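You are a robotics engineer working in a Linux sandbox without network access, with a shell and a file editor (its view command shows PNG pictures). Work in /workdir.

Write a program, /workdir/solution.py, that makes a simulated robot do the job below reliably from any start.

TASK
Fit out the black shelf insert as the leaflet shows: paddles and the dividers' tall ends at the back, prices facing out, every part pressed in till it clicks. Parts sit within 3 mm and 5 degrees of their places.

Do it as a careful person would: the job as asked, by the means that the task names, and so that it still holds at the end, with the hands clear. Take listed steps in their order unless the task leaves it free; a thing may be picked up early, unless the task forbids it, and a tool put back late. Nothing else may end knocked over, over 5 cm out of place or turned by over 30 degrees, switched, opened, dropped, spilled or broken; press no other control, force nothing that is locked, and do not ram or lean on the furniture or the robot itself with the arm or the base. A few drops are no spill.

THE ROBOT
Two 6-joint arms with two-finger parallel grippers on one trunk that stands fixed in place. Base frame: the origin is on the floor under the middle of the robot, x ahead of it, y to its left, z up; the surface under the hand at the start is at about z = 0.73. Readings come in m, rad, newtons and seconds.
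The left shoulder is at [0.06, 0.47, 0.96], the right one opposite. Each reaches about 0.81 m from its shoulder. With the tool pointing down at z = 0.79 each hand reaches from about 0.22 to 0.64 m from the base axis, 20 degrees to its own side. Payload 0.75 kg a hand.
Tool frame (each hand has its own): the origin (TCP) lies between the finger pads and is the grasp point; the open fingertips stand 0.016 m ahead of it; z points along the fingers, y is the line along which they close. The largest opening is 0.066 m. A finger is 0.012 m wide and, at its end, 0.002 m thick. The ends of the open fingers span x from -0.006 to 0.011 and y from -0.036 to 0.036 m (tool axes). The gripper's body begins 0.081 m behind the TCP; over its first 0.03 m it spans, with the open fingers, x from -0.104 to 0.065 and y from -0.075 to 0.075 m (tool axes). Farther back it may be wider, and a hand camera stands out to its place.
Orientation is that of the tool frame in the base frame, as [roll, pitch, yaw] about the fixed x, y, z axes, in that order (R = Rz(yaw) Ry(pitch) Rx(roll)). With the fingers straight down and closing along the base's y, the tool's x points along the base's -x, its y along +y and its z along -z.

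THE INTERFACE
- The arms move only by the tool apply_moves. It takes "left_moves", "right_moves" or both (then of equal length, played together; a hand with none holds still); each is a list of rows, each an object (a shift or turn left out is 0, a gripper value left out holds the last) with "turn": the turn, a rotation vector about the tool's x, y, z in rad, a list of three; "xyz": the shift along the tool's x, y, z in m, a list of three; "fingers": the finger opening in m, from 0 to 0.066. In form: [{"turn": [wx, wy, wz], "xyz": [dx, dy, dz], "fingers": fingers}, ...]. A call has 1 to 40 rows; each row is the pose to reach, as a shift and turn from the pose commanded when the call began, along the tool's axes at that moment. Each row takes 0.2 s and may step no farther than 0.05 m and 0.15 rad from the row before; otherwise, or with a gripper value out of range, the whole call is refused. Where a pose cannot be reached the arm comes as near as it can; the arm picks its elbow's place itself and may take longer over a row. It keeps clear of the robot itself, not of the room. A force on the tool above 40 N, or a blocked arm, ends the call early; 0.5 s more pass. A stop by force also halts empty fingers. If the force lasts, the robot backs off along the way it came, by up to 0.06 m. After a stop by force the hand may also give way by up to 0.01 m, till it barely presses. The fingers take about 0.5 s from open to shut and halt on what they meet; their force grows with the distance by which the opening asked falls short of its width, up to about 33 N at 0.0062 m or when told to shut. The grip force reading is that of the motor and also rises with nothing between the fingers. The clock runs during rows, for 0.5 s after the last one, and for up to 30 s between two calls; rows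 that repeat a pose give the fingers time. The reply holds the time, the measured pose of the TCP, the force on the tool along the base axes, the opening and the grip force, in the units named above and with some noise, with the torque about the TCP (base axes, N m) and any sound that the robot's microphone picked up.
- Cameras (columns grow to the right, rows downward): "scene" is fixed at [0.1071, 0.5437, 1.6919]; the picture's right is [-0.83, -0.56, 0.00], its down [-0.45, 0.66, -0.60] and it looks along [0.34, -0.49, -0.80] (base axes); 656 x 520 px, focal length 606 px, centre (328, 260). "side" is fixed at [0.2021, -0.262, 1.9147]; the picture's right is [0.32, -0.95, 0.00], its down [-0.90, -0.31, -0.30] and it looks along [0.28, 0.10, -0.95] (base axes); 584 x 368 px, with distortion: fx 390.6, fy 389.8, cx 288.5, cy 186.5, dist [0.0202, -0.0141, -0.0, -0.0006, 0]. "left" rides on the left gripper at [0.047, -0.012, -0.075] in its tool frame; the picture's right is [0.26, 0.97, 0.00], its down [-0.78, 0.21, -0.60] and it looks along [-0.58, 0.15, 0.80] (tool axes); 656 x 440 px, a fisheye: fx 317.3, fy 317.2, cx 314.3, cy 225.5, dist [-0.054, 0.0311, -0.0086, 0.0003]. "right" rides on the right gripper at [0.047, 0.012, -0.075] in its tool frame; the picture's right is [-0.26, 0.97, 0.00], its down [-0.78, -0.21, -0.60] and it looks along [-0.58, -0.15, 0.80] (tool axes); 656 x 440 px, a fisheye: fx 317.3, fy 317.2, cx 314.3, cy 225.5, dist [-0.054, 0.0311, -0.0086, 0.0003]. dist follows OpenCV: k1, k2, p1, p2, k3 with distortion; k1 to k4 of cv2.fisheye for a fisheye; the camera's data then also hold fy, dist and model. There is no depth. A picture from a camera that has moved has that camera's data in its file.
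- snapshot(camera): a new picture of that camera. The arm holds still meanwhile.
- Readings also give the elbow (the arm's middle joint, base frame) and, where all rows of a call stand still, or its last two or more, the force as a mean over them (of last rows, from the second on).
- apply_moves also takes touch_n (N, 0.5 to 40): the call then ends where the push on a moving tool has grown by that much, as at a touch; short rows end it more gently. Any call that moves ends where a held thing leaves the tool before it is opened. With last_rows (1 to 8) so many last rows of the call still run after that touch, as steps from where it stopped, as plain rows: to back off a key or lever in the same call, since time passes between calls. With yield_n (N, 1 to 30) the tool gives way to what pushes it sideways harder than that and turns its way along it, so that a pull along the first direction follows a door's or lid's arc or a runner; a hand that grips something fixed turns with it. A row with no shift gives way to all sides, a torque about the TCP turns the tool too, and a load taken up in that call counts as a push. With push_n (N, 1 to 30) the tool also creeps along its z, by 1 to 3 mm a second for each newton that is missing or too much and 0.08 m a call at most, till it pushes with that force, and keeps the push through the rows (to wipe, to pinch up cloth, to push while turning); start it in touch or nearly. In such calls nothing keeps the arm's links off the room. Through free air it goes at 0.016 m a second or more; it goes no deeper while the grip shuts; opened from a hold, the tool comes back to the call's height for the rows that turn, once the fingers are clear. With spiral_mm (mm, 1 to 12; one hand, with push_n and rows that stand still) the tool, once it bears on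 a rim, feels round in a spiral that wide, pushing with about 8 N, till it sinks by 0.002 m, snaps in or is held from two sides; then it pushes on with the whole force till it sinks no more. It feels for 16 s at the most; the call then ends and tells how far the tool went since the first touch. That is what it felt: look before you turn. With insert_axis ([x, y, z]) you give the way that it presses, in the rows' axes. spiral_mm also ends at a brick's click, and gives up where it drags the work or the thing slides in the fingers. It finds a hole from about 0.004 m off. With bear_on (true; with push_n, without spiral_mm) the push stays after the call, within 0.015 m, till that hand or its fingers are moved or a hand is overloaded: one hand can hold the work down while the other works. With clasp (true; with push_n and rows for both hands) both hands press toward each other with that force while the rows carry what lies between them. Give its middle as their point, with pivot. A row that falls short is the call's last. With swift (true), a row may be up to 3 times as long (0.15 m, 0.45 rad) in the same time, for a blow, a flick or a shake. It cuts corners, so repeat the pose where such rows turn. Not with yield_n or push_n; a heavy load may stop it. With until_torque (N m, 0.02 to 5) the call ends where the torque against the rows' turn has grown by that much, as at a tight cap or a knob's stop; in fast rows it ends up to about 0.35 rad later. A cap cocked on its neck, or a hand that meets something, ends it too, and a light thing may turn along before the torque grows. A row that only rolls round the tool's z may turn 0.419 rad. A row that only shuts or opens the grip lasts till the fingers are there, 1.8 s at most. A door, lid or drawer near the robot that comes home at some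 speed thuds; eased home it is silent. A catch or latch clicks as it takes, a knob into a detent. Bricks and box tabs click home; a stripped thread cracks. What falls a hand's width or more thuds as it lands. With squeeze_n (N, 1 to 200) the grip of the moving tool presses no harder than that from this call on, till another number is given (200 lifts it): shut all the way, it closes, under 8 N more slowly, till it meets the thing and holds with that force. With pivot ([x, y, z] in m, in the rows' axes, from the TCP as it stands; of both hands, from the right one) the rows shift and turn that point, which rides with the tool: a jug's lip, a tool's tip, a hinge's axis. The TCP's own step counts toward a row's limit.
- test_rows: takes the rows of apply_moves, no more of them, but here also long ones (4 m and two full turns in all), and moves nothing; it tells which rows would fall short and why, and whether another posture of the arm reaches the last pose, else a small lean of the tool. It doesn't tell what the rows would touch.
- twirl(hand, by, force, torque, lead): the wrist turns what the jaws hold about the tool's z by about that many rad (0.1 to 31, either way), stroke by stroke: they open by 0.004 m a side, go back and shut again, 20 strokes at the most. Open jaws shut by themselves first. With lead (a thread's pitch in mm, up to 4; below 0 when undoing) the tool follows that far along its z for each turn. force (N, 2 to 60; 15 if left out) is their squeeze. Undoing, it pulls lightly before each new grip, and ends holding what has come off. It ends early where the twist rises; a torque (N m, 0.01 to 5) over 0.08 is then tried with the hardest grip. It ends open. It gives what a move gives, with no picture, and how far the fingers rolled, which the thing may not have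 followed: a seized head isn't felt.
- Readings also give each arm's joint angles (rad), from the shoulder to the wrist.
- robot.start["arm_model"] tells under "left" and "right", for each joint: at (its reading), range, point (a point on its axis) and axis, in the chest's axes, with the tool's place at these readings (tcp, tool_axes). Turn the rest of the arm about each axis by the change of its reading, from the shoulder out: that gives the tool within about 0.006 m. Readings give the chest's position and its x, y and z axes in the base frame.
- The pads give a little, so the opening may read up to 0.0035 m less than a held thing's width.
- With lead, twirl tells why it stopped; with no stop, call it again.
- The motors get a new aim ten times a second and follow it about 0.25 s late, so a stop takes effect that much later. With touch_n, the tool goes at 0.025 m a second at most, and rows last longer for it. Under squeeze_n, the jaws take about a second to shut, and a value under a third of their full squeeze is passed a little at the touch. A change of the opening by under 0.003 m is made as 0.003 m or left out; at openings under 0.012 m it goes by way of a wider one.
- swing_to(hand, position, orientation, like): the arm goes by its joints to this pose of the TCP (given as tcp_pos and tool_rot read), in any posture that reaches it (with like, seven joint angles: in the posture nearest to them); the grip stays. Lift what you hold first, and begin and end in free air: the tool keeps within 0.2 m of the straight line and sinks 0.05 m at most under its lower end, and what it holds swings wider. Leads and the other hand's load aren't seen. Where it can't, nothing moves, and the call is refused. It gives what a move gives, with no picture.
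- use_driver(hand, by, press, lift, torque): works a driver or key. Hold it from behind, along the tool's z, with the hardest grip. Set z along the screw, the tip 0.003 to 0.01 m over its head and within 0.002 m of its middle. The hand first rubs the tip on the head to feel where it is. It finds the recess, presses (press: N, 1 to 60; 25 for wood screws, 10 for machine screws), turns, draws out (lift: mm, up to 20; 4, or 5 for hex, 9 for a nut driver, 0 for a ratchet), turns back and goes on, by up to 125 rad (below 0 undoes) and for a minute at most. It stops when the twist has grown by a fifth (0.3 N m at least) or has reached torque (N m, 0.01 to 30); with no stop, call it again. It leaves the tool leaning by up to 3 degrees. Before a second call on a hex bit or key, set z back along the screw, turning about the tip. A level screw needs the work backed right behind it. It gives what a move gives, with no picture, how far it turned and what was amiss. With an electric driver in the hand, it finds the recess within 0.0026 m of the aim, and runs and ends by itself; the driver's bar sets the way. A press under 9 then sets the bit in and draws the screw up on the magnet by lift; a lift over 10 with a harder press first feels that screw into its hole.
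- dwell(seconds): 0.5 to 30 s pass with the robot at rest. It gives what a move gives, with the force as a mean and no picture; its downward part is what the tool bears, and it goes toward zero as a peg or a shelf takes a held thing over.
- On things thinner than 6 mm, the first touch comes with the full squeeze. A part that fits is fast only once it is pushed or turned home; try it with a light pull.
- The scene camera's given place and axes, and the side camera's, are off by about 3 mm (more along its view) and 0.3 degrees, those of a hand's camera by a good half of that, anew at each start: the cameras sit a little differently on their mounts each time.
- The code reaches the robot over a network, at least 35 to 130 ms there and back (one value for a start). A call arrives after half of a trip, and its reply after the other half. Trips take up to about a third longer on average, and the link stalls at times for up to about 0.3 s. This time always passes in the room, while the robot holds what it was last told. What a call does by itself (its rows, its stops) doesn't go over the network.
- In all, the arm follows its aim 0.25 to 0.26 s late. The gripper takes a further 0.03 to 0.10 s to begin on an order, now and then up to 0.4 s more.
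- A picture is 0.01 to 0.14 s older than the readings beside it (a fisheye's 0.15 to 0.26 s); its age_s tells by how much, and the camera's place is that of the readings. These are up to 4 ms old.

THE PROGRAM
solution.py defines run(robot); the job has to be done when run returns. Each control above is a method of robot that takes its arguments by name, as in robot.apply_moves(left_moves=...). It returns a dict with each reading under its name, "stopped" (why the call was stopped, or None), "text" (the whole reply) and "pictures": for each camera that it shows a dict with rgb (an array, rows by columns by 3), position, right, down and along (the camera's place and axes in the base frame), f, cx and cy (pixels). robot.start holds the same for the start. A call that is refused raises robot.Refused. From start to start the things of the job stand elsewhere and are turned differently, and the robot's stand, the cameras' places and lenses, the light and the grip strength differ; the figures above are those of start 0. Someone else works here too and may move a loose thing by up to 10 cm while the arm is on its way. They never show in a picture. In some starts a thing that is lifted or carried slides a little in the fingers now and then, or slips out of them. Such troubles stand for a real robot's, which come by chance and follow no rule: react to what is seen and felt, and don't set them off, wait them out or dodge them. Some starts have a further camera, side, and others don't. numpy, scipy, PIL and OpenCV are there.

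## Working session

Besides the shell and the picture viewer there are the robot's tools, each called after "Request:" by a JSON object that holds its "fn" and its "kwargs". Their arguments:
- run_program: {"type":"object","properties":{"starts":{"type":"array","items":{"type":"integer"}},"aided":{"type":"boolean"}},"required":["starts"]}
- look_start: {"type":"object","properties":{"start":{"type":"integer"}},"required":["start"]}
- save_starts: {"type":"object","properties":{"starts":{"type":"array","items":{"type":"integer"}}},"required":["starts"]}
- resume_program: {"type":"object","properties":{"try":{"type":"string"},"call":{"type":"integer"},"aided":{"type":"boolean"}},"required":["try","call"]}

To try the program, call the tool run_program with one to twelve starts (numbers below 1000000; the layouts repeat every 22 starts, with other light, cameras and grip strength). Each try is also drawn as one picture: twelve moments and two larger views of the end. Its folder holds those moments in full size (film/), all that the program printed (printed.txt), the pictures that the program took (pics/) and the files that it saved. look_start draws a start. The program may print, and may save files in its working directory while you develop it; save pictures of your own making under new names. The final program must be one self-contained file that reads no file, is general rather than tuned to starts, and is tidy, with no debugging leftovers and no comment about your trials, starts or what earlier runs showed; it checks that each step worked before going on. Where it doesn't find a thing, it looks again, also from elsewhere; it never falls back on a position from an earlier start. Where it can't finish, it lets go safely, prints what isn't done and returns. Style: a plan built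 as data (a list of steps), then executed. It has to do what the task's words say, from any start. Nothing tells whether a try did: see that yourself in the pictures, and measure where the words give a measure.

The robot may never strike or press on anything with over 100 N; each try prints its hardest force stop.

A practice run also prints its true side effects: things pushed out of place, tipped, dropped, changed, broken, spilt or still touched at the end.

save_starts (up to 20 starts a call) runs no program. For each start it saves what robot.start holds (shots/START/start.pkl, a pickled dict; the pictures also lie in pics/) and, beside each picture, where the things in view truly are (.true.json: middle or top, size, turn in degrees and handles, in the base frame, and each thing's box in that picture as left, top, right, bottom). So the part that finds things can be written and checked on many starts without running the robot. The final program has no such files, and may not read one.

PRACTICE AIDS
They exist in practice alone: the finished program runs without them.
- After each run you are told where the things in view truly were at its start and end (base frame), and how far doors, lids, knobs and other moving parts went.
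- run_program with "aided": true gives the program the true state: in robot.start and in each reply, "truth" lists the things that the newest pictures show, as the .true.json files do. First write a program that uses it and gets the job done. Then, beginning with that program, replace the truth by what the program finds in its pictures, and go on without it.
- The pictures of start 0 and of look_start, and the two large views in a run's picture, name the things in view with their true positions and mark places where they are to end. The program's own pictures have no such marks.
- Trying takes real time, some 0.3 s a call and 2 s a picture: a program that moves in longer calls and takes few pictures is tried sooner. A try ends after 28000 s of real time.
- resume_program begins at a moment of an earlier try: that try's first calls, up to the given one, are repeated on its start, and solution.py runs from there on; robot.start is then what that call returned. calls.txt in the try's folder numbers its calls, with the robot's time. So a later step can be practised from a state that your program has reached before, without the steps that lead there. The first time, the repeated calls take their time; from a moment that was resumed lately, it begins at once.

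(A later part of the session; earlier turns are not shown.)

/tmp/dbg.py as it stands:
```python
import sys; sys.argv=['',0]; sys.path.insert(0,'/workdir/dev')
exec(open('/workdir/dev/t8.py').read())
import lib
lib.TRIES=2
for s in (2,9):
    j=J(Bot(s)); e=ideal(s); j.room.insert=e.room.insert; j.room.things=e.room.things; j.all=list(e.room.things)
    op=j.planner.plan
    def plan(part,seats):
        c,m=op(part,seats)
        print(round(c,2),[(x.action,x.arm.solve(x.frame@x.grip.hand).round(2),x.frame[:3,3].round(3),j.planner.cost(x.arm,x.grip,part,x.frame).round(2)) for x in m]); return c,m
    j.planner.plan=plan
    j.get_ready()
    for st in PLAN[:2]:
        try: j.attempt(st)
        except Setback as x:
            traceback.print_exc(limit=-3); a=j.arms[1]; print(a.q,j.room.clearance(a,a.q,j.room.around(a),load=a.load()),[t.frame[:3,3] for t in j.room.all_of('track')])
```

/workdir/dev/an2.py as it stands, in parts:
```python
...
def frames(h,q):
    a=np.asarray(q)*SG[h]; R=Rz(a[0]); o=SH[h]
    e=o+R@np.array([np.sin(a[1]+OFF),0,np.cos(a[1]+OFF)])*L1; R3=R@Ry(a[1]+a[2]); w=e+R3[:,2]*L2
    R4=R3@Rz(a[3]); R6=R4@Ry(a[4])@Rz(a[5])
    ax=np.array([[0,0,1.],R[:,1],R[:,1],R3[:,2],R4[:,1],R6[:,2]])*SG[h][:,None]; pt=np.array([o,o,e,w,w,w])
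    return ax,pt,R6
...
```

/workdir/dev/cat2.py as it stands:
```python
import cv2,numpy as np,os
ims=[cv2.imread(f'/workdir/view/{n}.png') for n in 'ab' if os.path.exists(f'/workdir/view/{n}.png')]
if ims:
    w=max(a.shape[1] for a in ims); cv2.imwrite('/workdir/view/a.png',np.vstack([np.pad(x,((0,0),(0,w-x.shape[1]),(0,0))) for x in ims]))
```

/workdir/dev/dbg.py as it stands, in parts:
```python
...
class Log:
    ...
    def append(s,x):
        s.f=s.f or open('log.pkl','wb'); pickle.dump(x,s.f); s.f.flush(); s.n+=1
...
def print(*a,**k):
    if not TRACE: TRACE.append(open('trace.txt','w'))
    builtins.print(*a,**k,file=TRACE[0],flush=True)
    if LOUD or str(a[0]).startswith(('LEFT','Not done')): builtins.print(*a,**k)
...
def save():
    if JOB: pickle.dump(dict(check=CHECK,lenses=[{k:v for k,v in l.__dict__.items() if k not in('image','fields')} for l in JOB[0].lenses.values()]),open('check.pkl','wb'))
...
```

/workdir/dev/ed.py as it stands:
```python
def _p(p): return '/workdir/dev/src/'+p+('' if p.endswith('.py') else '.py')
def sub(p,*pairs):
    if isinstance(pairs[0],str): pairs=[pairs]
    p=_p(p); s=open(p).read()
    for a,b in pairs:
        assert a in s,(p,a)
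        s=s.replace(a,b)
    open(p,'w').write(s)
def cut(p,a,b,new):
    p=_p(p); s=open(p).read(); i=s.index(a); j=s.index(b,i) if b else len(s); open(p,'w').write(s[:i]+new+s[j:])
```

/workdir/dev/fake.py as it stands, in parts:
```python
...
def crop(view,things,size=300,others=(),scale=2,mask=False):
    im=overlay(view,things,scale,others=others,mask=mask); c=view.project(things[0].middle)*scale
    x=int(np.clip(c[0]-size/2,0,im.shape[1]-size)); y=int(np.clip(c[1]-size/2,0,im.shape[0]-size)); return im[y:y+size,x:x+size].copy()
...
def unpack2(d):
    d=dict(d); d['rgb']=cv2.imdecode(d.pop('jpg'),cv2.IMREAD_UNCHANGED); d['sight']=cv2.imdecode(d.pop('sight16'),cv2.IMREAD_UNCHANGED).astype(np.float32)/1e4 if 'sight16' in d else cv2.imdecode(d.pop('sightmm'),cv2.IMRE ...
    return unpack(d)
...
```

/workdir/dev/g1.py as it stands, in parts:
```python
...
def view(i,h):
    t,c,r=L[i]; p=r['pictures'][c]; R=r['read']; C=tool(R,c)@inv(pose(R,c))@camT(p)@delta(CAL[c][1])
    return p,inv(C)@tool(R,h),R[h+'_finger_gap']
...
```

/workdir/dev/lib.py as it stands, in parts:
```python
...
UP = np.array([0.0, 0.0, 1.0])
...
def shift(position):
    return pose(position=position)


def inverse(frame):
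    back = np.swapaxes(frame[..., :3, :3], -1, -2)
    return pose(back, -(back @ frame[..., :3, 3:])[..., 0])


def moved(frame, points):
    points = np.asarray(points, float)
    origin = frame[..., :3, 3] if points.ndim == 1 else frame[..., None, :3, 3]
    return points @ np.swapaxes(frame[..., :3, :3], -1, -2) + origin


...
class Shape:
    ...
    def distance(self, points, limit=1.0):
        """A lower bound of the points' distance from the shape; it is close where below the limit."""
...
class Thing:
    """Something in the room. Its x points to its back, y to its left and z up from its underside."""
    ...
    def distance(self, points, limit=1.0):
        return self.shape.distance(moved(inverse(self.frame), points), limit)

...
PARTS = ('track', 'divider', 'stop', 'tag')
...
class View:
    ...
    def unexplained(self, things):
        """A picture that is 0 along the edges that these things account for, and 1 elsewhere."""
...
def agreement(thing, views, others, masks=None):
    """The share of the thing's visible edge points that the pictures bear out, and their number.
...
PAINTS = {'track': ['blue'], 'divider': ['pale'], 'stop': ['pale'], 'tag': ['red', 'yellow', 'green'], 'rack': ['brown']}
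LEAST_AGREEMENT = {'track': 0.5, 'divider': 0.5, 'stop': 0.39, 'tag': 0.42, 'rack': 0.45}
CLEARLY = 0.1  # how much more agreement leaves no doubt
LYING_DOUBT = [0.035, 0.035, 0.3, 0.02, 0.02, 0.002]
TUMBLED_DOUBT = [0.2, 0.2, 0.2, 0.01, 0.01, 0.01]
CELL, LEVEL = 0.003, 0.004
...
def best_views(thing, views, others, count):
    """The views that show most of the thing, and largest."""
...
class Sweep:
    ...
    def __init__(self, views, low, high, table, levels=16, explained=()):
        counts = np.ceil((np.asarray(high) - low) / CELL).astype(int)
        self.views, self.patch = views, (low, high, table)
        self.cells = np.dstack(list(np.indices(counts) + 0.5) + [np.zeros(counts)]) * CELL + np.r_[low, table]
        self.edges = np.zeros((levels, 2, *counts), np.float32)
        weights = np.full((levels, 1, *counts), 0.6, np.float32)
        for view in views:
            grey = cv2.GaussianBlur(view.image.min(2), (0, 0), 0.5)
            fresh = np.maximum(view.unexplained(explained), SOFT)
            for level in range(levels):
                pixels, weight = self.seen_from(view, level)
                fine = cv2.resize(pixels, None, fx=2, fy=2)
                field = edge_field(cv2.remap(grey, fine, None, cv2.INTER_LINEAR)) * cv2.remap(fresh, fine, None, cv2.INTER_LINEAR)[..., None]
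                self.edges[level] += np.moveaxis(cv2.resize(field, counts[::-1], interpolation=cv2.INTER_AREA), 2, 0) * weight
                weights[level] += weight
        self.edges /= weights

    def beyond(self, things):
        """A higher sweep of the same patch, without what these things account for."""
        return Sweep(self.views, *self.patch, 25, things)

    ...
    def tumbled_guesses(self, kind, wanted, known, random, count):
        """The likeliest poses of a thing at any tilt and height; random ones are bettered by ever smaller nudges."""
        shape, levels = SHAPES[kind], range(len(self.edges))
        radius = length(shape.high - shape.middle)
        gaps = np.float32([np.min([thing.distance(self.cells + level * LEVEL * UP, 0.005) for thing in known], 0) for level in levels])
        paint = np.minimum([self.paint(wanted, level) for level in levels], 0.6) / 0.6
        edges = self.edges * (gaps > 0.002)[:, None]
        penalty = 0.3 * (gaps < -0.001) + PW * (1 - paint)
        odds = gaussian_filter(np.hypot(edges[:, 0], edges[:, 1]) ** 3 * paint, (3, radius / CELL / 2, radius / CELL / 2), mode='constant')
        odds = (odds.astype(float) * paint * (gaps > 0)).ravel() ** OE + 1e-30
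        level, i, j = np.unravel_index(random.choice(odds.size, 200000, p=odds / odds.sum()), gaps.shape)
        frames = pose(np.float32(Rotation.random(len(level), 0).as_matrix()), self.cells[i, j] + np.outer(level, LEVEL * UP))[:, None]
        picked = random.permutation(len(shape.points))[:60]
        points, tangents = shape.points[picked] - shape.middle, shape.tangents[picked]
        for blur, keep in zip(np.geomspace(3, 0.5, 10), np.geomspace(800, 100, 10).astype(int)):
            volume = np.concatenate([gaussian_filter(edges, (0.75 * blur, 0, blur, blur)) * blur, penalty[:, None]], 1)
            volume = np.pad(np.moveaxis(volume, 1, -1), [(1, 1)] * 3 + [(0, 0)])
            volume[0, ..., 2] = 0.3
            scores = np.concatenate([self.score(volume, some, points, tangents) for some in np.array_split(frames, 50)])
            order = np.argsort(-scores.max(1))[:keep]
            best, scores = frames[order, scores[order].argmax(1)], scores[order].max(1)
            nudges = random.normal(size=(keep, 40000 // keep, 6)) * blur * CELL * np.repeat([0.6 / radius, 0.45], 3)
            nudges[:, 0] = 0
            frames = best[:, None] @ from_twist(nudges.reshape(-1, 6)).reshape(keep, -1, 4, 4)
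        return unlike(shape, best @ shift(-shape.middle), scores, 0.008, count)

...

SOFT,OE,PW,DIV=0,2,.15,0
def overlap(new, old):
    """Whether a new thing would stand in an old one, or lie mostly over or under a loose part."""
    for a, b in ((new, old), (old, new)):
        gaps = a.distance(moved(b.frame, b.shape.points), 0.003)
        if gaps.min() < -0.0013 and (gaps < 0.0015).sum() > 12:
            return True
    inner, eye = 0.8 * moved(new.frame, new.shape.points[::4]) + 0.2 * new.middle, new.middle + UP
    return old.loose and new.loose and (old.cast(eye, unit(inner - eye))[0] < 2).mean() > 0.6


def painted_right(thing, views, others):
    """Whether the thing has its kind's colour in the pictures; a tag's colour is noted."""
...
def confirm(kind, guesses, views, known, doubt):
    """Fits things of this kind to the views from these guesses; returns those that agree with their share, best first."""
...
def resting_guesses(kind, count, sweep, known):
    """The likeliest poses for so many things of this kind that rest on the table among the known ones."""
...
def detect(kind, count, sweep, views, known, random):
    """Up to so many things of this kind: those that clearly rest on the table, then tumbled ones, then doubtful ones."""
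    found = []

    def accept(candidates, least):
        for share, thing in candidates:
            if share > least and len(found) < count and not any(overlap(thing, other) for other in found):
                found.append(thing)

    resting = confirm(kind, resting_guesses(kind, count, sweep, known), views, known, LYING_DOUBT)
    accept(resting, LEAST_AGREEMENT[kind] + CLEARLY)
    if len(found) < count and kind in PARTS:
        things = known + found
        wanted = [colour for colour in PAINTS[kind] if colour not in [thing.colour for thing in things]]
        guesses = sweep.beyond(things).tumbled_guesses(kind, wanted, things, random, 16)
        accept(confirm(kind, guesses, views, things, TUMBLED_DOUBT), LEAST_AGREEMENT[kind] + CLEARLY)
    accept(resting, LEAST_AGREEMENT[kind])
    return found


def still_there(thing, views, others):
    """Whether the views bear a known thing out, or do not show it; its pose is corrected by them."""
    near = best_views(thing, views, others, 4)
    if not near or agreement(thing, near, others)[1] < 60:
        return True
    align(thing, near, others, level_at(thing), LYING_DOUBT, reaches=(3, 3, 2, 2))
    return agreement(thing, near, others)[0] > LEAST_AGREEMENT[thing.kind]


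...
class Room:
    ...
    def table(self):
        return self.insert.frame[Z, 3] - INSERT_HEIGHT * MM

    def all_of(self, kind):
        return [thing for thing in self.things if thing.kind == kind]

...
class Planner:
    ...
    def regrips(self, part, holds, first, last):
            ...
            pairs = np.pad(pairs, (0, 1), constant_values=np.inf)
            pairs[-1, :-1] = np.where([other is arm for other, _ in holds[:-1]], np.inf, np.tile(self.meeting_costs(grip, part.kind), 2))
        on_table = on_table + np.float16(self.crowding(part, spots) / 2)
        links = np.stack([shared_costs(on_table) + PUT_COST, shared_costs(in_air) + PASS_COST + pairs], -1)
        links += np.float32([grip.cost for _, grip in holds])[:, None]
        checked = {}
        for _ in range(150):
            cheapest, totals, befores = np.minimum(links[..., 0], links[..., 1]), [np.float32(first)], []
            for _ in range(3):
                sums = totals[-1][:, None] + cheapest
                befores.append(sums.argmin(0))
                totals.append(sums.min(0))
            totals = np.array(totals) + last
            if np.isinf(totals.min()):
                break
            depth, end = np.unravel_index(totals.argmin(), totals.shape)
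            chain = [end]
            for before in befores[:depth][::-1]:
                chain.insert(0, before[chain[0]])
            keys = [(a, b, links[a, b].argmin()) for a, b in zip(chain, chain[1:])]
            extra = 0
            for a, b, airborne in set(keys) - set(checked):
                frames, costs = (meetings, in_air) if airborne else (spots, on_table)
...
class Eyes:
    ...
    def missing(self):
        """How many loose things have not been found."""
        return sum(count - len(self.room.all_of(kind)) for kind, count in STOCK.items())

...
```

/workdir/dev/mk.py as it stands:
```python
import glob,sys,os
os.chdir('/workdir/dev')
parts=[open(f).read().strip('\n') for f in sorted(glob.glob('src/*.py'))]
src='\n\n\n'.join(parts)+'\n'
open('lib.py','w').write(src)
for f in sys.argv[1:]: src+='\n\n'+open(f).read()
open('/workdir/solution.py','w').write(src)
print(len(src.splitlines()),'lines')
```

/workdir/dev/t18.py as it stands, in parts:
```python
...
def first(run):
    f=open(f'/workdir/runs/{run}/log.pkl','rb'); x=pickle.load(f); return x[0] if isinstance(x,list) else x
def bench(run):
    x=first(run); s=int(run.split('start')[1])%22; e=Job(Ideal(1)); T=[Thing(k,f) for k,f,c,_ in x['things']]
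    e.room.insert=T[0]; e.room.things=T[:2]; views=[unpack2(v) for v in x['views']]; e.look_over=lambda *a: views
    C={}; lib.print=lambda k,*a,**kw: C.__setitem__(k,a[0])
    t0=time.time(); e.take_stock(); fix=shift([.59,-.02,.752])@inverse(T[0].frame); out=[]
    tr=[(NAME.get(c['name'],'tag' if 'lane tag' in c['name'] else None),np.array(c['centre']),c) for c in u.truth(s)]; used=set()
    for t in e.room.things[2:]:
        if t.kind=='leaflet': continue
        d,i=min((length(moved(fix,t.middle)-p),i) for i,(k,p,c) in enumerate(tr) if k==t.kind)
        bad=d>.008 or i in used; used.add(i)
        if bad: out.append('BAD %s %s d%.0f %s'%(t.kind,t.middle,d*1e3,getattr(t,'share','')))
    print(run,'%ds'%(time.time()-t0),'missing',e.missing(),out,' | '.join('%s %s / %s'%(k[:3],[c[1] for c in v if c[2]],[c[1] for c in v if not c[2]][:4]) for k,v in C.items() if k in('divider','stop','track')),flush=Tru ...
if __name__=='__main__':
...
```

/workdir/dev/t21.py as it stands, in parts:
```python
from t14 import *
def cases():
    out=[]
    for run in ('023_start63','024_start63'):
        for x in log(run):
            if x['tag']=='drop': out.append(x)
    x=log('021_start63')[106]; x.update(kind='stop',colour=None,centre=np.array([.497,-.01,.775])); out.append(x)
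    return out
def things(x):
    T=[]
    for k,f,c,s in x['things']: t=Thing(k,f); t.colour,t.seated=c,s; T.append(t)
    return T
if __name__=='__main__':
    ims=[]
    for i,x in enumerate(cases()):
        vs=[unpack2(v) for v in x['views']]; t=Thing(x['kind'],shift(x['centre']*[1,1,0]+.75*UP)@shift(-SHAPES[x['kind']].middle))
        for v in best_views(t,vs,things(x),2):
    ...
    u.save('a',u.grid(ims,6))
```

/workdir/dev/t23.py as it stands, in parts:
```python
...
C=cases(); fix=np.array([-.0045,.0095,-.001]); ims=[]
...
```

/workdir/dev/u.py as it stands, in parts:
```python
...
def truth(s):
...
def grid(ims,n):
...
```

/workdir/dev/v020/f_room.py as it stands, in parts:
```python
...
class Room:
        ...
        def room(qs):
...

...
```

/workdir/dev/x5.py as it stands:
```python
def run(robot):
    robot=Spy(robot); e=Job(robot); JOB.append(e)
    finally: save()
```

```bash
cd /workdir/dev; cat > e.tmp.py <<'EOF'
from ed import *
sub('e_find',('''            order = np.argsort(-scores.max(1))[:keep]
            best, scores = frames[order, scores[order].argmax(1)], scores[order].max(1)
''','''            best, scores = frames[np.arange(len(frames)), scores.argmax(1)], scores.max(1)
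            order = np.argsort(DIV * np.log1p(ranks_nearby(best, scores)) - scores)[:keep]
            best, scores = best[order], scores[order]
'''),('SOFT,OE,PW,DIV=0,2,.15,0\n','''SOFT,OE,PW,DIV=0,2,.15,0
def ranks_nearby(frames, scores):
    """For each pose, how many have a better score in the same square of the table."""
    squares = np.round(frames[:, :2, 3] / 0.04) @ [1, 1000]
    order, ranks = np.lexsort((-scores, squares)), np.empty(len(scores))
    ranks[order] = np.arange(len(order)) - np.searchsorted(squares[order], squares[order])
    return ranks


'''))
EOF
python3 e.tmp.py; python3 mk.py dbg.py x5.py; export OMP_NUM_THREADS=1; Q='[(0,1,.15,.01),(0,1,.15,.02),(0,.5,.15,.01),(0,.5,.15,.02),(0,.5,.05,.01),(0,.25,.15,.01),(.3,.5,.15,.015)]'; (python3 t24.py $Q 8 > o1.txt 2>&1 & python3 t24.py $Q 10 > o2.txt 2>&1; wait); cat o1.txt o2.txt
```

```text
2369 lines
8 stop (0, 1, 0.15, 0.01) 51s 1/9 0.59 | 2/6 0.62 | 1/10 0.59 | 2/6 0.59
8 stop (0, 1, 0.15, 0.02) 40s 1/7 0.59 | 2/5 0.59 | 2/8 0.65 | 1/4 0.59
8 stop (0, 0.5, 0.15, 0.01) 47s 1/4 0.59 | 1/7 0.59 | 1/11 0.59 | 1/5 0.65
8 stop (0, 0.5, 0.15, 0.02) 47s 1/4 0.59 | 1/4 0.65 | 2/7 0.65 | 0/3 0.46
8 stop (0, 0.5, 0.05, 0.01) 43s 2/6 0.59 | 1/5 0.61 | 1/10 0.59 | 0/3 0.45
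8 stop (0, 0.25, 0.15, 0.01) 44s 1/6 0.64 | 1/6 0.59 | 1/10 0.65 | 1/6 0.65
8 stop (0.3, 0.5, 0.15, 0.015) 36s 2/5 0.59 | 1/5 0.58 | 2/7 0.66 | 0/6 0.45
10 stop (0, 1, 0.15, 0.01) 36s 1/2 0.60 | 1/2 0.61 | 2/4 0.62 | 0/0 0.00
10 stop (0, 1, 0.15, 0.02) 37s 1/4 0.60 | 0/2 0.00 | 1/4 0.62 | 1/2 0.60
10 stop (0, 0.5, 0.15, 0.01) 40s 2/3 0.61 | 1/3 0.61 | 1/4 0.62 | 0/0 0.00
10 stop (0, 0.5, 0.15, 0.02) 43s 1/2 0.61 | 0/4 0.00 | 1/3 0.62 | 1/1 0.60
10 stop (0, 0.5, 0.05, 0.01) 42s 4/5 0.61 | 1/3 0.61 | 0/3 0.00 | 0/0 0.00
10 stop (0, 0.25, 0.15, 0.01) 40s 0/2 0.00 | 2/3 0.63 | 0/2 0.00 | 1/1 0.60
10 stop (0.3, 0.5, 0.15, 0.015) 35s 2/3 0.60 | 1/2 0.61 | 1/3 0.61 | 1/2 0.60
```

```bash
cd /workdir/dev; cat > e.tmp.py <<'EOF'
from ed import *
sub('e_find',('SOFT,OE,PW,DIV=0,2,.15,0\n',''),('np.maximum(view.unexplained(explained), SOFT)','view.unexplained(explained)'),(' ** OE + 1e-30',' + 1e-30'),('PW * (1','0.15 * (1'),('DIV * np','0.015 * np'),
('''    if len(found) < count and kind in PARTS:
        things = known + found
        wanted = [colour for colour in PAINTS[kind] if colour not in [thing.colour for thing in things]]
        guesses = sweep.beyond(things).tumbled_guesses(kind, wanted, things, random, 16)
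        accept(confirm(kind, guesses, views, things, TUMBLED_DOUBT), LEAST_AGREEMENT[kind] + CLEARLY)
''','''    for _ in range(3):
        if len(found) < count and kind in PARTS:
            things = known + found
            wanted = [colour for colour in PAINTS[kind] if colour not in [thing.colour for thing in things]]
            guesses = sweep.beyond(things).tumbled_guesses(kind, wanted, things, random, 16)
            accept(confirm(kind, guesses, views, things, TUMBLED_DOUBT), LEAST_AGREEMENT[kind] + CLEARLY)
'''))
EOF
python3 e.tmp.py; python3 mk.py dbg.py x5.py; rm -f ../view/[ab].png; export OMP_NUM_THREADS=1; (python3 t23.py a 0 1 2 3 4 5 6 > o1.txt 2>&1 & python3 t23.py b 7 8 9 10 > o2.txt 2>&1; wait); cat o1.txt o2.txt; python3 cat2.py; ls ../runs | tr '\n' ' '
```

```text
2369 lines
0 stop missing 1 -> 0 18s [('stop', None, 64, [(4, 63)], '0.73 695')]
1 tag missing 2 -> 1 82s [('tag', 'red', 74, [(3, 107)], '0.82 624')]
2 tag missing 3 -> 1 87s [('tag', 'yellow', 106, [(6, 76)], '0.85 499'), ('tag', 'red', 107, [(3, 107)], '0.87 415')]
3 tag missing 4 -> 1 69s [('tag', 'red', 107, [(3, 107)], '0.80 589'), ('tag', 'green', 107, [(2, 74)], '0.86 608'), ('stop', None, 63, [(4, 63)], '0.64 662')]
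4 track missing 1 -> 0 4s [('track', None, 0, [(6, 0)], '0.77 866')]
5 divider missing 3 -> 2 150s [('divider', None, 71, [(2, 72)], '0.67 859')]
6 divider missing 3 -> 2 149s [('rack', None, 1, [(5, 0)], '0.72 562'), ('tag', 'yellow', 4, [(6, 8)], '0.56 424'), ('tag', 'green', 4, [(3, 8)], '0.47 350'), ('tag', 'red', 1, [(3, 0)], '0.73 432'), ('divider', None, 120, [(5, 117)], '0.70 742')]
7 divider missing 4 -> 2 153s [('divider', None, 98, [(1, 98)], '0.80 862'), ('divider', None, 72, [(2, 73)], '0.67 584')]
8 stop missing 5 -> 2 99s [('track', None, 0, [(5, 0)], '0.76 784'), ('divider', None, 97, [(2, 98)], '0.64 942'), ('stop', None, 140, [(3, 139)], '0.60 720')]
9 track missing 6 -> 3 111s [('track', None, 0, [(6, 0)], '0.78 991'), ('track', None, 1, [(2, 0)], '0.75 1045'), ('divider', None, 98, [(1, 98)], '0.78 954')]
10 stop missing 1 -> 0 18s [('stop', None, 131, [(3, 0)], '0.66 711')]
002_start1 004_start0 005_start0 006_start0 007_start1 007_start2 007_start3 008_start3 009_start4 009_start5 010_start6 011_start1 011_start11 011_start16 011_start5 012_start1 013_start1 014_start1 015_start1 015_start11 015_start16 015_start5 016_start16 017_start24 017_start28 018_start22 018_start25 018_start26 018_start28 018_start31 018_start34 019_start26 020_start51 020_start52 020_start54 020_start57 020_start58 020_start59 021_start56 021_start61 021_start62 021_start63 021_start64 021_start65 022_start63 023_start63 024_start63 
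```

```bash
cd /workdir/dev
python3 - <<'EOF'
s=open('t18.py').read()
s=s.replace("C={}; lib.print=lambda k,*a,**kw: C.__setitem__(k,a[0])","C=[]; lib.print=lambda *a,**k: None; lib.trace=lambda t,*a: t=='confirm' and C.append(a)")
s=s[:s.index("    print(run,")]+"""    sh={k:sorted(round(float(agreement(t,best_views(t,views,e.room.things,4),e.room.things)[0]),2) for t in e.room.all_of(k)) for k in('rack','track','divider','stop')}
    print(run,'%ds'%(time.time()-t0),'missing',e.missing(),out,'confirms',len(C),[(k[:3],[float(c[1]) for c in v][:6]) for k,v in C if k in('stop','divider')],flush=True)
if __name__=='__main__':
    for r in sys.argv[1:]: bench(r)
"""
open('t18.py','w').write(s)
EOF
export OMP_NUM_THREADS=1; (python3 t18.py 021_start{56,61,62,63,64,65} 018_start{22,25,26}  > o1.txt 2>&1 & python3 t18.py 020_start{51,52,54,57,58,59} 018_start{28,31,34} > o2.txt 2>&1; wait); cat o1.txt o2.txt
```

```text
Still running in the background as job /tmp/bash_jobs.1000/b3ef8b5dcfd5 (pid 28464).
```

```bash
cd /workdir/dev; cat o1.txt o2.txt
```

```text
021_start56 43s missing 0 [] confirms 4 [('div', [0.85, 0.83, 0.81, 0.78, 0.83, 0.81]), ('sto', [0.55, 0.57, 0.51, 0.53, 0.58])]
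021_start61 47s missing 0 [] confirms 4 [('div', [0.87, 0.81, 0.78, 0.76, 0.76, 0.66]), ('sto', [0.68, 0.64, 0.6, 0.61, 0.56, 0.5])]
021_start62 47s missing 0 [] confirms 4 [('div', [0.77, 0.75, 0.77, 0.77, 0.61, 0.62]), ('sto', [0.66, 0.66, 0.66, 0.61, 0.59, 0.55])]
021_start63 45s missing 0 [] confirms 4 [('div', [0.7, 0.68, 0.57, 0.64, 0.61, 0.58]), ('sto', [0.63, 0.59, 0.54, 0.46, 0.55, 0.41])]
021_start64 45s missing 0 [] confirms 4 [('div', [0.81, 0.82, 0.69, 0.63, 0.64, 0.64]), ('sto', [0.66, 0.66, 0.61, 0.58, 0.55, 0.55])]
021_start65 43s missing 0 [] confirms 4 [('div', [0.87, 0.82, 0.83, 0.7, 0.7, 0.7]), ('sto', [0.59, 0.61, 0.57, 0.54, 0.55, 0.41])]
018_start22 182s missing 0 ['BAD stop [0.734 0.138 0.773] d536 '] confirms 7 [('div', [0.72, 0.73, 0.73, 0.69, 0.63, 0.55]), ('sto', [0.55, 0.58, 0.55, 0.48, 0.48, 0.41]), ('sto', [0.45, 0.4]), ('sto', [0.48]), ('sto', [0.48, 0.51])]
018_start25 46s missing 0 [] confirms 4 [('div', [0.73, 0.75, 0.73, 0.75, 0.73, 0.59]), ('sto', [0.57, 0.59, 0.58, 0.6, 0.49, 0.51])]
018_start26 48s missing 0 [] confirms 4 [('div', [0.74, 0.84, 0.8, 0.7, 0.61, 0.63]), ('sto', [0.64, 0.7, 0.64, 0.62, 0.59, 0.53])]
020_start51 44s missing 0 [] confirms 4 [('div', [0.73, 0.77, 0.73, 0.7, 0.61, 0.52]), ('sto', [0.65, 0.64, 0.65, 0.59, 0.55, 0.56])]
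020_start52 185s missing 0 [] confirms 7 [('div', [0.86, 0.88, 0.86, 0.66, 0.63, 0.65]), ('div', [0.54, 0.51, 0.51]), ('div', [0.53]), ('div', [0.54, 0.5]), ('sto', [0.71, 0.63, 0.62, 0.58, 0.55, 0.5])]
020_start54 42s missing 0 [] confirms 4 [('div', [0.9, 0.85, 0.8, 0.79, 0.75, 0.65]), ('sto', [0.7, 0.6, 0.6, 0.53, 0.57, 0.48])]
020_start57 43s missing 0 [] confirms 4 [('div', [0.76, 0.77, 0.71, 0.74, 0.72, 0.58]), ('sto', [0.65, 0.57, 0.59, 0.57, 0.6, 0.43])]
020_start58 45s missing 0 [] confirms 4 [('div', [0.85, 0.85, 0.7, 0.75, 0.76, 0.67]), ('sto', [0.65, 0.63, 0.56, 0.56, 0.5, 0.45])]
020_start59 44s missing 0 [] confirms 4 [('div', [0.82, 0.83, 0.77, 0.75, 0.77, 0.6]), ('sto', [0.66, 0.65, 0.55, 0.58, 0.55, 0.57])]
018_start28 44s missing 0 [] confirms 4 [('div', [0.8, 0.81, 0.78, 0.76, 0.63, 0.65]), ('sto', [0.63, 0.65, 0.61, 0.6, 0.6, 0.56])]
018_start31 96s missing 0 [] confirms 5 [('div', [0.73, 0.74, 0.75, 0.73, 0.72, 0.6]), ('div', [0.68, 0.55, 0.52, 0.54]), ('sto', [0.67, 0.69, 0.61, 0.57, 0.55, 0.54])]
018_start34 210s missing 1 [] confirms 7 [('div', [0.89, 0.87, 0.81, 0.75, 0.72, 0.65]), ('sto', [0.57, 0.57, 0.54, 0.48]), ('sto', []), ('sto', []), ('sto', [])]
```

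```bash
cd /workdir/dev; cat > e.tmp.py <<'EOF'
from ed import *
sub('e_find',('''        gaps = np.float32([np.min([thing.distance(self.cells + level * LEVEL * UP, 0.005) for thing in known], 0) for level in levels])
''','''        gaps = np.float32([np.min([thing.distance(self.cells + level * LEVEL * UP, 0.02) - 0.015 * (thing.kind == 'leaflet')
                                   for thing in known], 0) for level in levels])
'''))
cut('e_find','    resting = confirm(kind','def still_there','''    resting = confirm(kind, resting_guesses(kind, count, sweep, known), views, known, LYING_DOUBT)
    accept(resting, LEAST_AGREEMENT[kind] + CLEARLY)
    for _ in range(3):
        if len(found) < count and kind in PARTS:
            things = known + found
            wanted = [colour for colour in PAINTS[kind] if colour not in [thing.colour for thing in things]]
            guesses = sweep.beyond(things).tumbled_guesses(kind, wanted, things, random, 16)
            doubtful = [share for share, thing in resting if not any(overlap(thing, other) for other in found)]
            accept(confirm(kind, guesses, views, things, TUMBLED_DOUBT), max([LEAST_AGREEMENT[kind]] + doubtful) + CLEARLY)
    accept(resting, LEAST_AGREEMENT[kind])
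    return found


''')
EOF
python3 e.tmp.py; python3 mk.py dbg.py x5.py; cat > t25.py <<'EOF'
from t18 import *
run=sys.argv[1]; x=first(run); s=int(run.split('start')[1])%22; T=[Thing(k,f) for k,f,c,_ in x['things']]; views=[unpack2(v) for v in x['views']]
ims=[]; fix=shift([.59,-.02,.752])@inverse(T[0].frame)
print([c['centre'] for c in u.truth(s) if 'stop' in c['name']])
for t in T:
    if t.kind=='stop':
        known=[o for o in T if o is not t and o.kind!='brackets']; near=best_views(t,views,known,4); masks={v:v.unexplained(known) for v in near}
        print(moved(fix,t.middle),agreement(t,near,known),agreement(t,near,known,masks),[round(agreement(t,[v],known)[0],2) for v in near],painted_right(t,near,known),[o.kind for o in known if overlap(t,o)])
        ims+=[crop(v,[t],345,known,2) for v in near]
u.save('a',u.grid(ims,4))
EOF
python3 t25.py 018_start34
```

```text
2371 lines
[[0.443, -0.368, 0.736], [0.533, -0.388, 0.736], [0.753, -0.397, 0.736]]
[ 0.443 -0.368  0.734] (np.float64(0.5703058773808177), np.float64(781.0)) (np.float64(0.5703058773808177), np.float32(781.0)) [np.float64(0.55), np.float64(0.46), np.float64(0.54), np.float64(0.65)] True []
[ 0.531 -0.388  0.734] (np.float64(0.5704130472140594), np.float64(821.0)) (np.float64(0.5704130472140594), np.float32(821.0)) [np.float64(0.46), np.float64(0.52), np.float64(0.49), np.float64(0.73)] True []
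[0.545 0.171 0.734] (np.float64(0.4908729877876006), np.float64(731.0)) (np.float64(0.4908729877876006), np.float32(731.0)) [np.float64(0.3), np.float64(0.52), np.float64(0.55), np.float64(0.49)] True []
```

View /workdir/view/a.png

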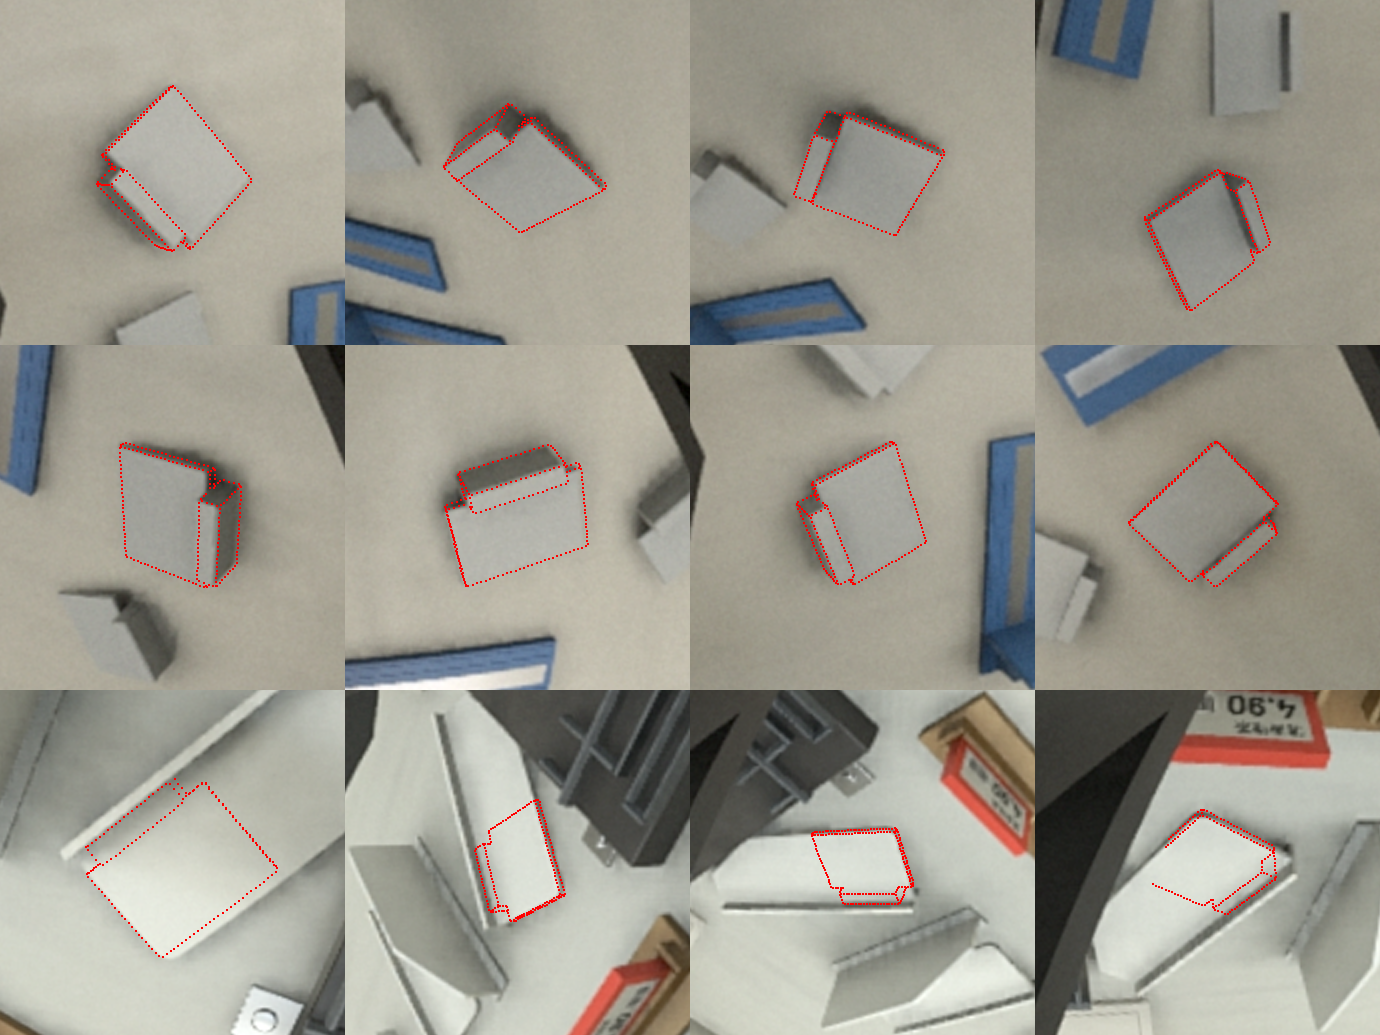

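```bash
cd /workdir/dev; python3 mk.py dbg.py x5.py; rm -rf v025; cp -r src v025
```

```text
2371 lines
```

Request:
{"fn": "run_program", "kwargs": {"starts": [85,87,68,66,69,78]}}

```text
start 85: the program ran to its end; ended at 2070 s after 777 calls; force stops 0; side effects: none; picture: runs/025_start85/film.png
truly, at the start (base frame, m): pusher track middle [0.56, -0.269, 0.759], turned -91.0 degrees; pusher track middle [0.347, -0.129, 0.75], turned 77.0 degrees; pusher track middle [0.7, -0.441, 0.75], turned 140.0 degrees; shelf divider middle [0.622, 0.15, 0.76], turned -89.0 degrees; shelf divider middle [0.624, 0.238, 0.736], turned -95.0 degrees; shelf divider middle [0.545, 0.312, 0.76], turned -92.0 degrees; shelf divider middle [0.577, 0.45, 0.736], turned 45.0 degrees; front stop middle [0.549, -0.5, 0.736], turned 170.0 degrees; front stop middle [0.714, -0.297, 0.736], turned 140.0 degrees; front stop middle [0.395, -0.366, 0.736], turned -33.0 degrees; red lane tag middle [0.394, 0.215, 0.757], turned -94.0 degrees; yellow lane tag middle [0.406, 0.391, 0.757], turned -94.0 degrees; green lane tag middle [0.4, 0.303, 0.757], turned -94.0 degrees; tag rack middle [0.4, 0.303, 0.739], turned -94.0 degrees
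truly, at the end (base frame, m): pusher track middle [0.59, -0.02, 0.781], turned -90.0 degrees; pusher track middle [0.59, -0.09, 0.781], turned -90.0 degrees; pusher track middle [0.59, 0.05, 0.781], turned -90.0 degrees; shelf divider middle [0.59, 0.015, 0.782], turned -90.0 degrees; shelf divider middle [0.59, -0.125, 0.782], turned -90.0 degrees; shelf divider middle [0.59, 0.085, 0.782], turned -90.0 degrees; shelf divider middle [0.59, -0.055, 0.782], turned -90.0 degrees; front stop middle [0.499, -0.02, 0.778], turned 91.0 degrees; front stop middle [0.499, -0.09, 0.778], turned 90.0 degrees; front stop middle [0.499, 0.05, 0.778], turned 90.0 degrees; red lane tag middle [0.469, 0.05, 0.771], turned -90.0 degrees; yellow lane tag middle [0.469, -0.02, 0.771], turned -90.0 degrees; green lane tag middle [0.469, -0.09, 0.771], turned -90.0 degrees; tag rack middle [0.396, 0.303, 0.739], turned -94.0 degrees; gold bottle cap middle [0.485, 0.77, 0.872], turned -102.0 degrees; gold-capped tea bottle middle [0.485, 0.77, 0.803], turned -102.0 degrees
LEFT [] 2069.7 cpu 416 MB ['337'] calls 777 setbacks 3

start 87: the program ran to its end; ended at 2867 s after 971 calls; force stops 0; side effects: none; picture: runs/025_start87/film.png
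truly, at the start (base frame, m): pusher track middle [0.588, -0.244, 0.759], turned -85.0 degrees; pusher track middle [0.519, -0.464, 0.75], turned 124.0 degrees; pusher track middle [0.691, -0.477, 0.75], turned -114.0 degrees; shelf divider middle [0.604, 0.177, 0.736], turned 127.0 degrees; shelf divider middle [0.593, 0.265, 0.76], turned -89.0 degrees; shelf divider middle [0.736, 0.373, 0.736], turned 146.0 degrees; shelf divider middle [0.573, 0.436, 0.736], turned -4.0 degrees; front stop middle [0.324, -0.461, 0.736], turned 54.0 degrees; front stop middle [0.559, -0.345, 0.736], turned -116.0 degrees; front stop middle [0.452, -0.176, 0.736], turned -64.0 degrees; red lane tag middle [0.434, 0.227, 0.757], turned -94.0 degrees; yellow lane tag middle [0.446, 0.402, 0.757], turned -94.0 degrees; green lane tag middle [0.44, 0.314, 0.757], turned -94.0 degrees; tag rack middle [0.44, 0.314, 0.739], turned -94.0 degrees
truly, at the end (base frame, m): pusher track middle [0.59, -0.02, 0.781], turned -90.0 degrees; pusher track middle [0.59, -0.09, 0.781], turned -90.0 degrees; pusher track middle [0.59, 0.05, 0.781], turned -90.0 degrees; shelf divider middle [0.59, -0.055, 0.782], turned -90.0 degrees; shelf divider middle [0.59, 0.015, 0.782], turned -90.0 degrees; shelf divider middle [0.776, 0.362, 0.736], turned 142.0 degrees; shelf divider middle [0.59, 0.085, 0.782], turned -90.0 degrees; front stop middle [0.324, -0.461, 0.736], turned 54.0 degrees; front stop middle [0.559, -0.345, 0.736], turned -116.0 degrees; front stop middle [0.452, -0.176, 0.736], turned -64.0 degrees; red lane tag middle [0.434, 0.227, 0.757], turned -94.0 degrees; yellow lane tag middle [0.446, 0.402, 0.757], turned -94.0 degrees; green lane tag middle [0.44, 0.314, 0.757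], turned -94.0 degrees; tag rack middle [0.44, 0.314, 0.739], turned -94.0 degrees; gold-capped tea bottle middle [0.485, 0.77, 0.803], turned -102.0 degrees
truly, parts that move: red gift box right inner wall turns from 90 (shut) to 0 (open) degrees: 0 at the start, 0 to 0 on the way, 0 at the end
LEFT ['fit the divider -105 mm left of the middle'] 2867.2 cpu 520 MB ['336'] calls 971 setbacks 17

start 68: the program ran to its end; ended at 2208 s after 841 calls; force stops 0; side effects: none; picture: runs/025_start68/film.png
truly, at the start (base frame, m): pusher track middle [0.609, -0.269, 0.759], turned -106.0 degrees; pusher track middle [0.759, -0.437, 0.75], turned 96.0 degrees; pusher track middle [0.514, -0.507, 0.75], turned 58.0 degrees; shelf divider middle [0.619, 0.157, 0.76], turned -91.0 degrees; shelf divider middle [0.628, 0.266, 0.76], turned -92.0 degrees; shelf divider middle [0.583, 0.323, 0.76], turned -96.0 degrees; shelf divider middle [0.661, 0.425, 0.736], turned -62.0 degrees; front stop middle [0.668, -0.18, 0.737], turned 161.0 degrees; front stop middle [0.512, -0.368, 0.736], turned 17.0 degrees; front stop middle [0.418, -0.293, 0.736], turned 172.0 degrees; red lane tag middle [0.439, 0.233, 0.757], turned -83.0 degrees; yellow lane tag middle [0.416, 0.407, 0.757], turned -83.0 degrees; green lane tag middle [0.428, 0.32, 0.757], turned -83.0 degrees; tag rack middle [0.428, 0.32, 0.739], turned -83.0 degrees
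truly, at the end (base frame, m): pusher track middle [0.59, -0.02, 0.781], turned -90.0 degrees; pusher track middle [0.59, 0.05, 0.781], turned -90.0 degrees; pusher track middle [0.59, -0.09, 0.781], turned -90.0 degrees; shelf divider middle [0.59, 0.015, 0.782], turned -90.0 degrees; shelf divider middle [0.59, 0.085, 0.782], turned -90.0 degrees; shelf divider middle [0.59, -0.055, 0.782], turned -90.0 degrees; shelf divider middle [0.59, -0.125, 0.782], turned -90.0 degrees; front stop middle [0.499, -0.09, 0.778], turned 90.0 degrees; front stop middle [0.499, -0.02, 0.778], turned 90.0 degrees; front stop middle [0.5, 0.05, 0.778], turned 90.0 degrees; red lane tag middle [0.469, 0.05, 0.771], turned -90.0 degrees; yellow lane tag middle [0.469, -0.02, 0.771], turned -90.0 degrees; green lane tag middle [0.469, -0.09, 0.771], turned -90.0 degrees; tag rack middle [0.426, 0.321, 0.739], turned -83.0 degrees; gold bottle cap middle [0.485, 0.77, 0.872], turned -102.0 degrees; gold-capped tea bottle middle [0.485, 0.77, 0.803], turned -102.0 degrees
LEFT [] 2207.9 cpu 428 MB ['338'] calls 841 setbacks 2

start 66: the program ran to its end; ended at 2044 s after 794 calls; force stops 0; side effects: none; picture: runs/025_start66/film.png
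truly, at the start (base frame, m): pusher track middle [0.441, -0.196, 0.75], turned -155.0 degrees; pusher track middle [0.665, -0.298, 0.75], turned -83.0 degrees; pusher track middle [0.77, -0.495, 0.75], turned -61.0 degrees; shelf divider middle [0.59, 0.195, 0.76], turned -90.0 degrees; shelf divider middle [0.587, 0.255, 0.76], turned -92.0 degrees; shelf divider middle [0.598, 0.298, 0.76], turned -89.0 degrees; shelf divider middle [0.638, 0.382, 0.736], turned 74.0 degrees; front stop middle [0.522, -0.353, 0.736], turned -83.0 degrees; front stop middle [0.468, -0.514, 0.736], turned -18.0 degrees; front stop middle [0.431, -0.34, 0.736], turned 42.0 degrees; red lane tag middle [0.404, 0.216, 0.757], turned -107.0 degrees; yellow lane tag middle [0.457, 0.384, 0.757], turned -107.0 degrees; green lane tag middle [0.43, 0.3, 0.757], turned -107.0 degrees; tag rack middle [0.43, 0.3, 0.739], turned -107.0 degrees
truly, at the end (base frame, m): pusher track middle [0.59, -0.02, 0.781], turned -90.0 degrees; pusher track middle [0.59, -0.09, 0.781], turned -90.0 degrees; pusher track middle [0.59, 0.05, 0.781], turned -90.0 degrees; shelf divider middle [0.59, 0.015, 0.782], turned -90.0 degrees; shelf divider middle [0.59, 0.085, 0.782], turned -90.0 degrees; shelf divider middle [0.59, -0.055, 0.782], turned -90.0 degrees; shelf divider middle [0.59, -0.125, 0.782], turned -90.0 degrees; front stop middle [0.5, 0.05, 0.778], turned 90.0 degrees; front stop middle [0.499, -0.09, 0.778], turned 90.0 degrees; front stop middle [0.499, -0.02, 0.778], turned 90.0 degrees; red lane tag middle [0.469, 0.05, 0.771], turned -90.0 degrees; yellow lane tag middle [0.469, -0.02, 0.771], turned -90.0 degrees; green lane tag middle [0.469, -0.09, 0.771], turned -90.0 degrees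; tag rack middle [0.429, 0.3, 0.739], turned -108.0 degrees; gold-capped tea bottle middle [0.485, 0.77, 0.803], turned -102.0 degrees
LEFT [] 2043.6 cpu 405 MB ['332'] calls 794 setbacks 1

start 69: the program ran to its end; ended at 2242 s after 839 calls; force stops 0; side effects: none; picture: runs/025_start69/film.png
truly, at the start (base frame, m): pusher track middle [0.572, -0.222, 0.759], turned -86.0 degrees; pusher track middle [0.551, -0.305, 0.75], turned -83.0 degrees; pusher track middle [0.727, -0.332, 0.75], turned 73.0 degrees; shelf divider middle [0.608, 0.196, 0.76], turned -92.0 degrees; shelf divider middle [0.584, 0.249, 0.76], turned -86.0 degrees; shelf divider middle [0.628, 0.328, 0.76], turned -88.0 degrees; shelf divider middle [0.621, 0.461, 0.736], turned 15.0 degrees; front stop middle [0.404, -0.169, 0.736], turned -32.0 degrees; front stop middle [0.41, -0.346, 0.736], turned 138.0 degrees; front stop middle [0.451, -0.461, 0.736], turned 69.0 degrees; red lane tag middle [0.412, 0.23, 0.757], turned -101.0 degrees; yellow lane tag middle [0.445, 0.403, 0.757], turned -101.0 degrees; green lane tag middle [0.428, 0.316, 0.757], turned -101.0 degrees; tag rack middle [0.428, 0.316, 0.739], turned -101.0 degrees
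truly, at the end (base frame, m): pusher track middle [0.59, -0.09, 0.781], turned -90.0 degrees; pusher track middle [0.59, -0.02, 0.781], turned -90.0 degrees; pusher track middle [0.59, 0.05, 0.781], turned -90.0 degrees; shelf divider middle [0.59, 0.085, 0.782], turned -90.0 degrees; shelf divider middle [0.59, 0.015, 0.782], turned -90.0 degrees; shelf divider middle [0.59, -0.055, 0.782], turned -90.0 degrees; shelf divider middle [0.59, -0.125, 0.782], turned -90.0 degrees; front stop middle [0.499, 0.05, 0.778], turned 90.0 degrees; front stop middle [0.5, -0.02, 0.778], turned 90.0 degrees; front stop middle [0.5, -0.09, 0.778], turned 90.0 degrees; red lane tag middle [0.469, 0.05, 0.771], turned -90.0 degrees; yellow lane tag middle [0.469, -0.02, 0.771], turned -90.0 degrees; green lane tag middle [0.469, -0.09, 0.771], turned -90.0 degrees; tag rack middle [0.428, 0.316, 0.739], turned -101.0 degrees; gold bottle cap middle [0.485, 0.77, 0.872], turned -102.0 degrees; gold-capped tea bottle middle [0.485, 0.77, 0.803], turned -102.0 degrees
LEFT [] 2242.4 cpu 422 MB ['331'] calls 839 setbacks 3

start 78: the program ran to its end; ended at 2190 s after 825 calls; force stops 0; side effects: none; picture: runs/025_start78/film.png
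truly, at the start (base frame, m): pusher track middle [0.567, -0.222, 0.759], turned -90.0 degrees; pusher track middle [0.592, -0.307, 0.759], turned -97.0 degrees; pusher track middle [0.364, -0.167, 0.75], turned -131.0 degrees; shelf divider middle [0.586, 0.15, 0.738], turned -130.0 degrees; shelf divider middle [0.59, 0.25, 0.76], turned -90.0 degrees; shelf divider middle [0.602, 0.306, 0.736], turned -92.0 degrees; shelf divider middle [0.538, 0.44, 0.736], turned 93.0 degrees; front stop middle [0.443, -0.368, 0.736], turned -149.0 degrees; front stop middle [0.753, -0.397, 0.736], turned 59.0 degrees; front stop middle [0.533, -0.388, 0.736], turned -172.0 degrees; red lane tag middle [0.424, 0.157, 0.757], turned -91.0 degrees; yellow lane tag middle [0.429, 0.333, 0.757], turned -91.0 degrees; green lane tag middle [0.427, 0.245, 0.757], turned -91.0 degrees; tag rack middle [0.427, 0.245, 0.739], turned -91.0 degrees
truly, at the end (base frame, m): pusher track middle [0.59, -0.09, 0.781], turned -90.0 degrees; pusher track middle [0.59, -0.02, 0.781], turned -90.0 degrees; pusher track middle [0.59, 0.05, 0.781], turned -90.0 degrees; shelf divider middle [0.59, 0.085, 0.782], turned -90.0 degrees; shelf divider middle [0.59, 0.015, 0.782], turned -90.0 degrees; shelf divider middle [0.59, -0.125, 0.782], turned -90.0 degrees; shelf divider middle [0.59, -0.055, 0.782], turned -90.0 degrees; front stop middle [0.5, 0.05, 0.778], turned 89.0 degrees; front stop middle [0.499, -0.09, 0.778], turned 90.0 degrees; front stop middle [0.5, -0.02, 0.778], turned 90.0 degrees; red lane tag middle [0.469, 0.05, 0.771], turned -90.0 degrees; yellow lane tag middle [0.469, -0.02, 0.771], turned -91.0 degrees; green lane tag middle [0.469, -0.09, 0.771], turned -90.0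 degrees; tag rack middle [0.426, 0.245, 0.739], turned -91.0 degrees; gold bottle cap middle [0.485, 0.77, 0.872], turned -102.0 degrees; gold-capped tea bottle middle [0.485, 0.77, 0.803], turned -102.0 degrees
LEFT [] 2190.4 cpu 430 MB ['331'] calls 825 setbacks 2
```

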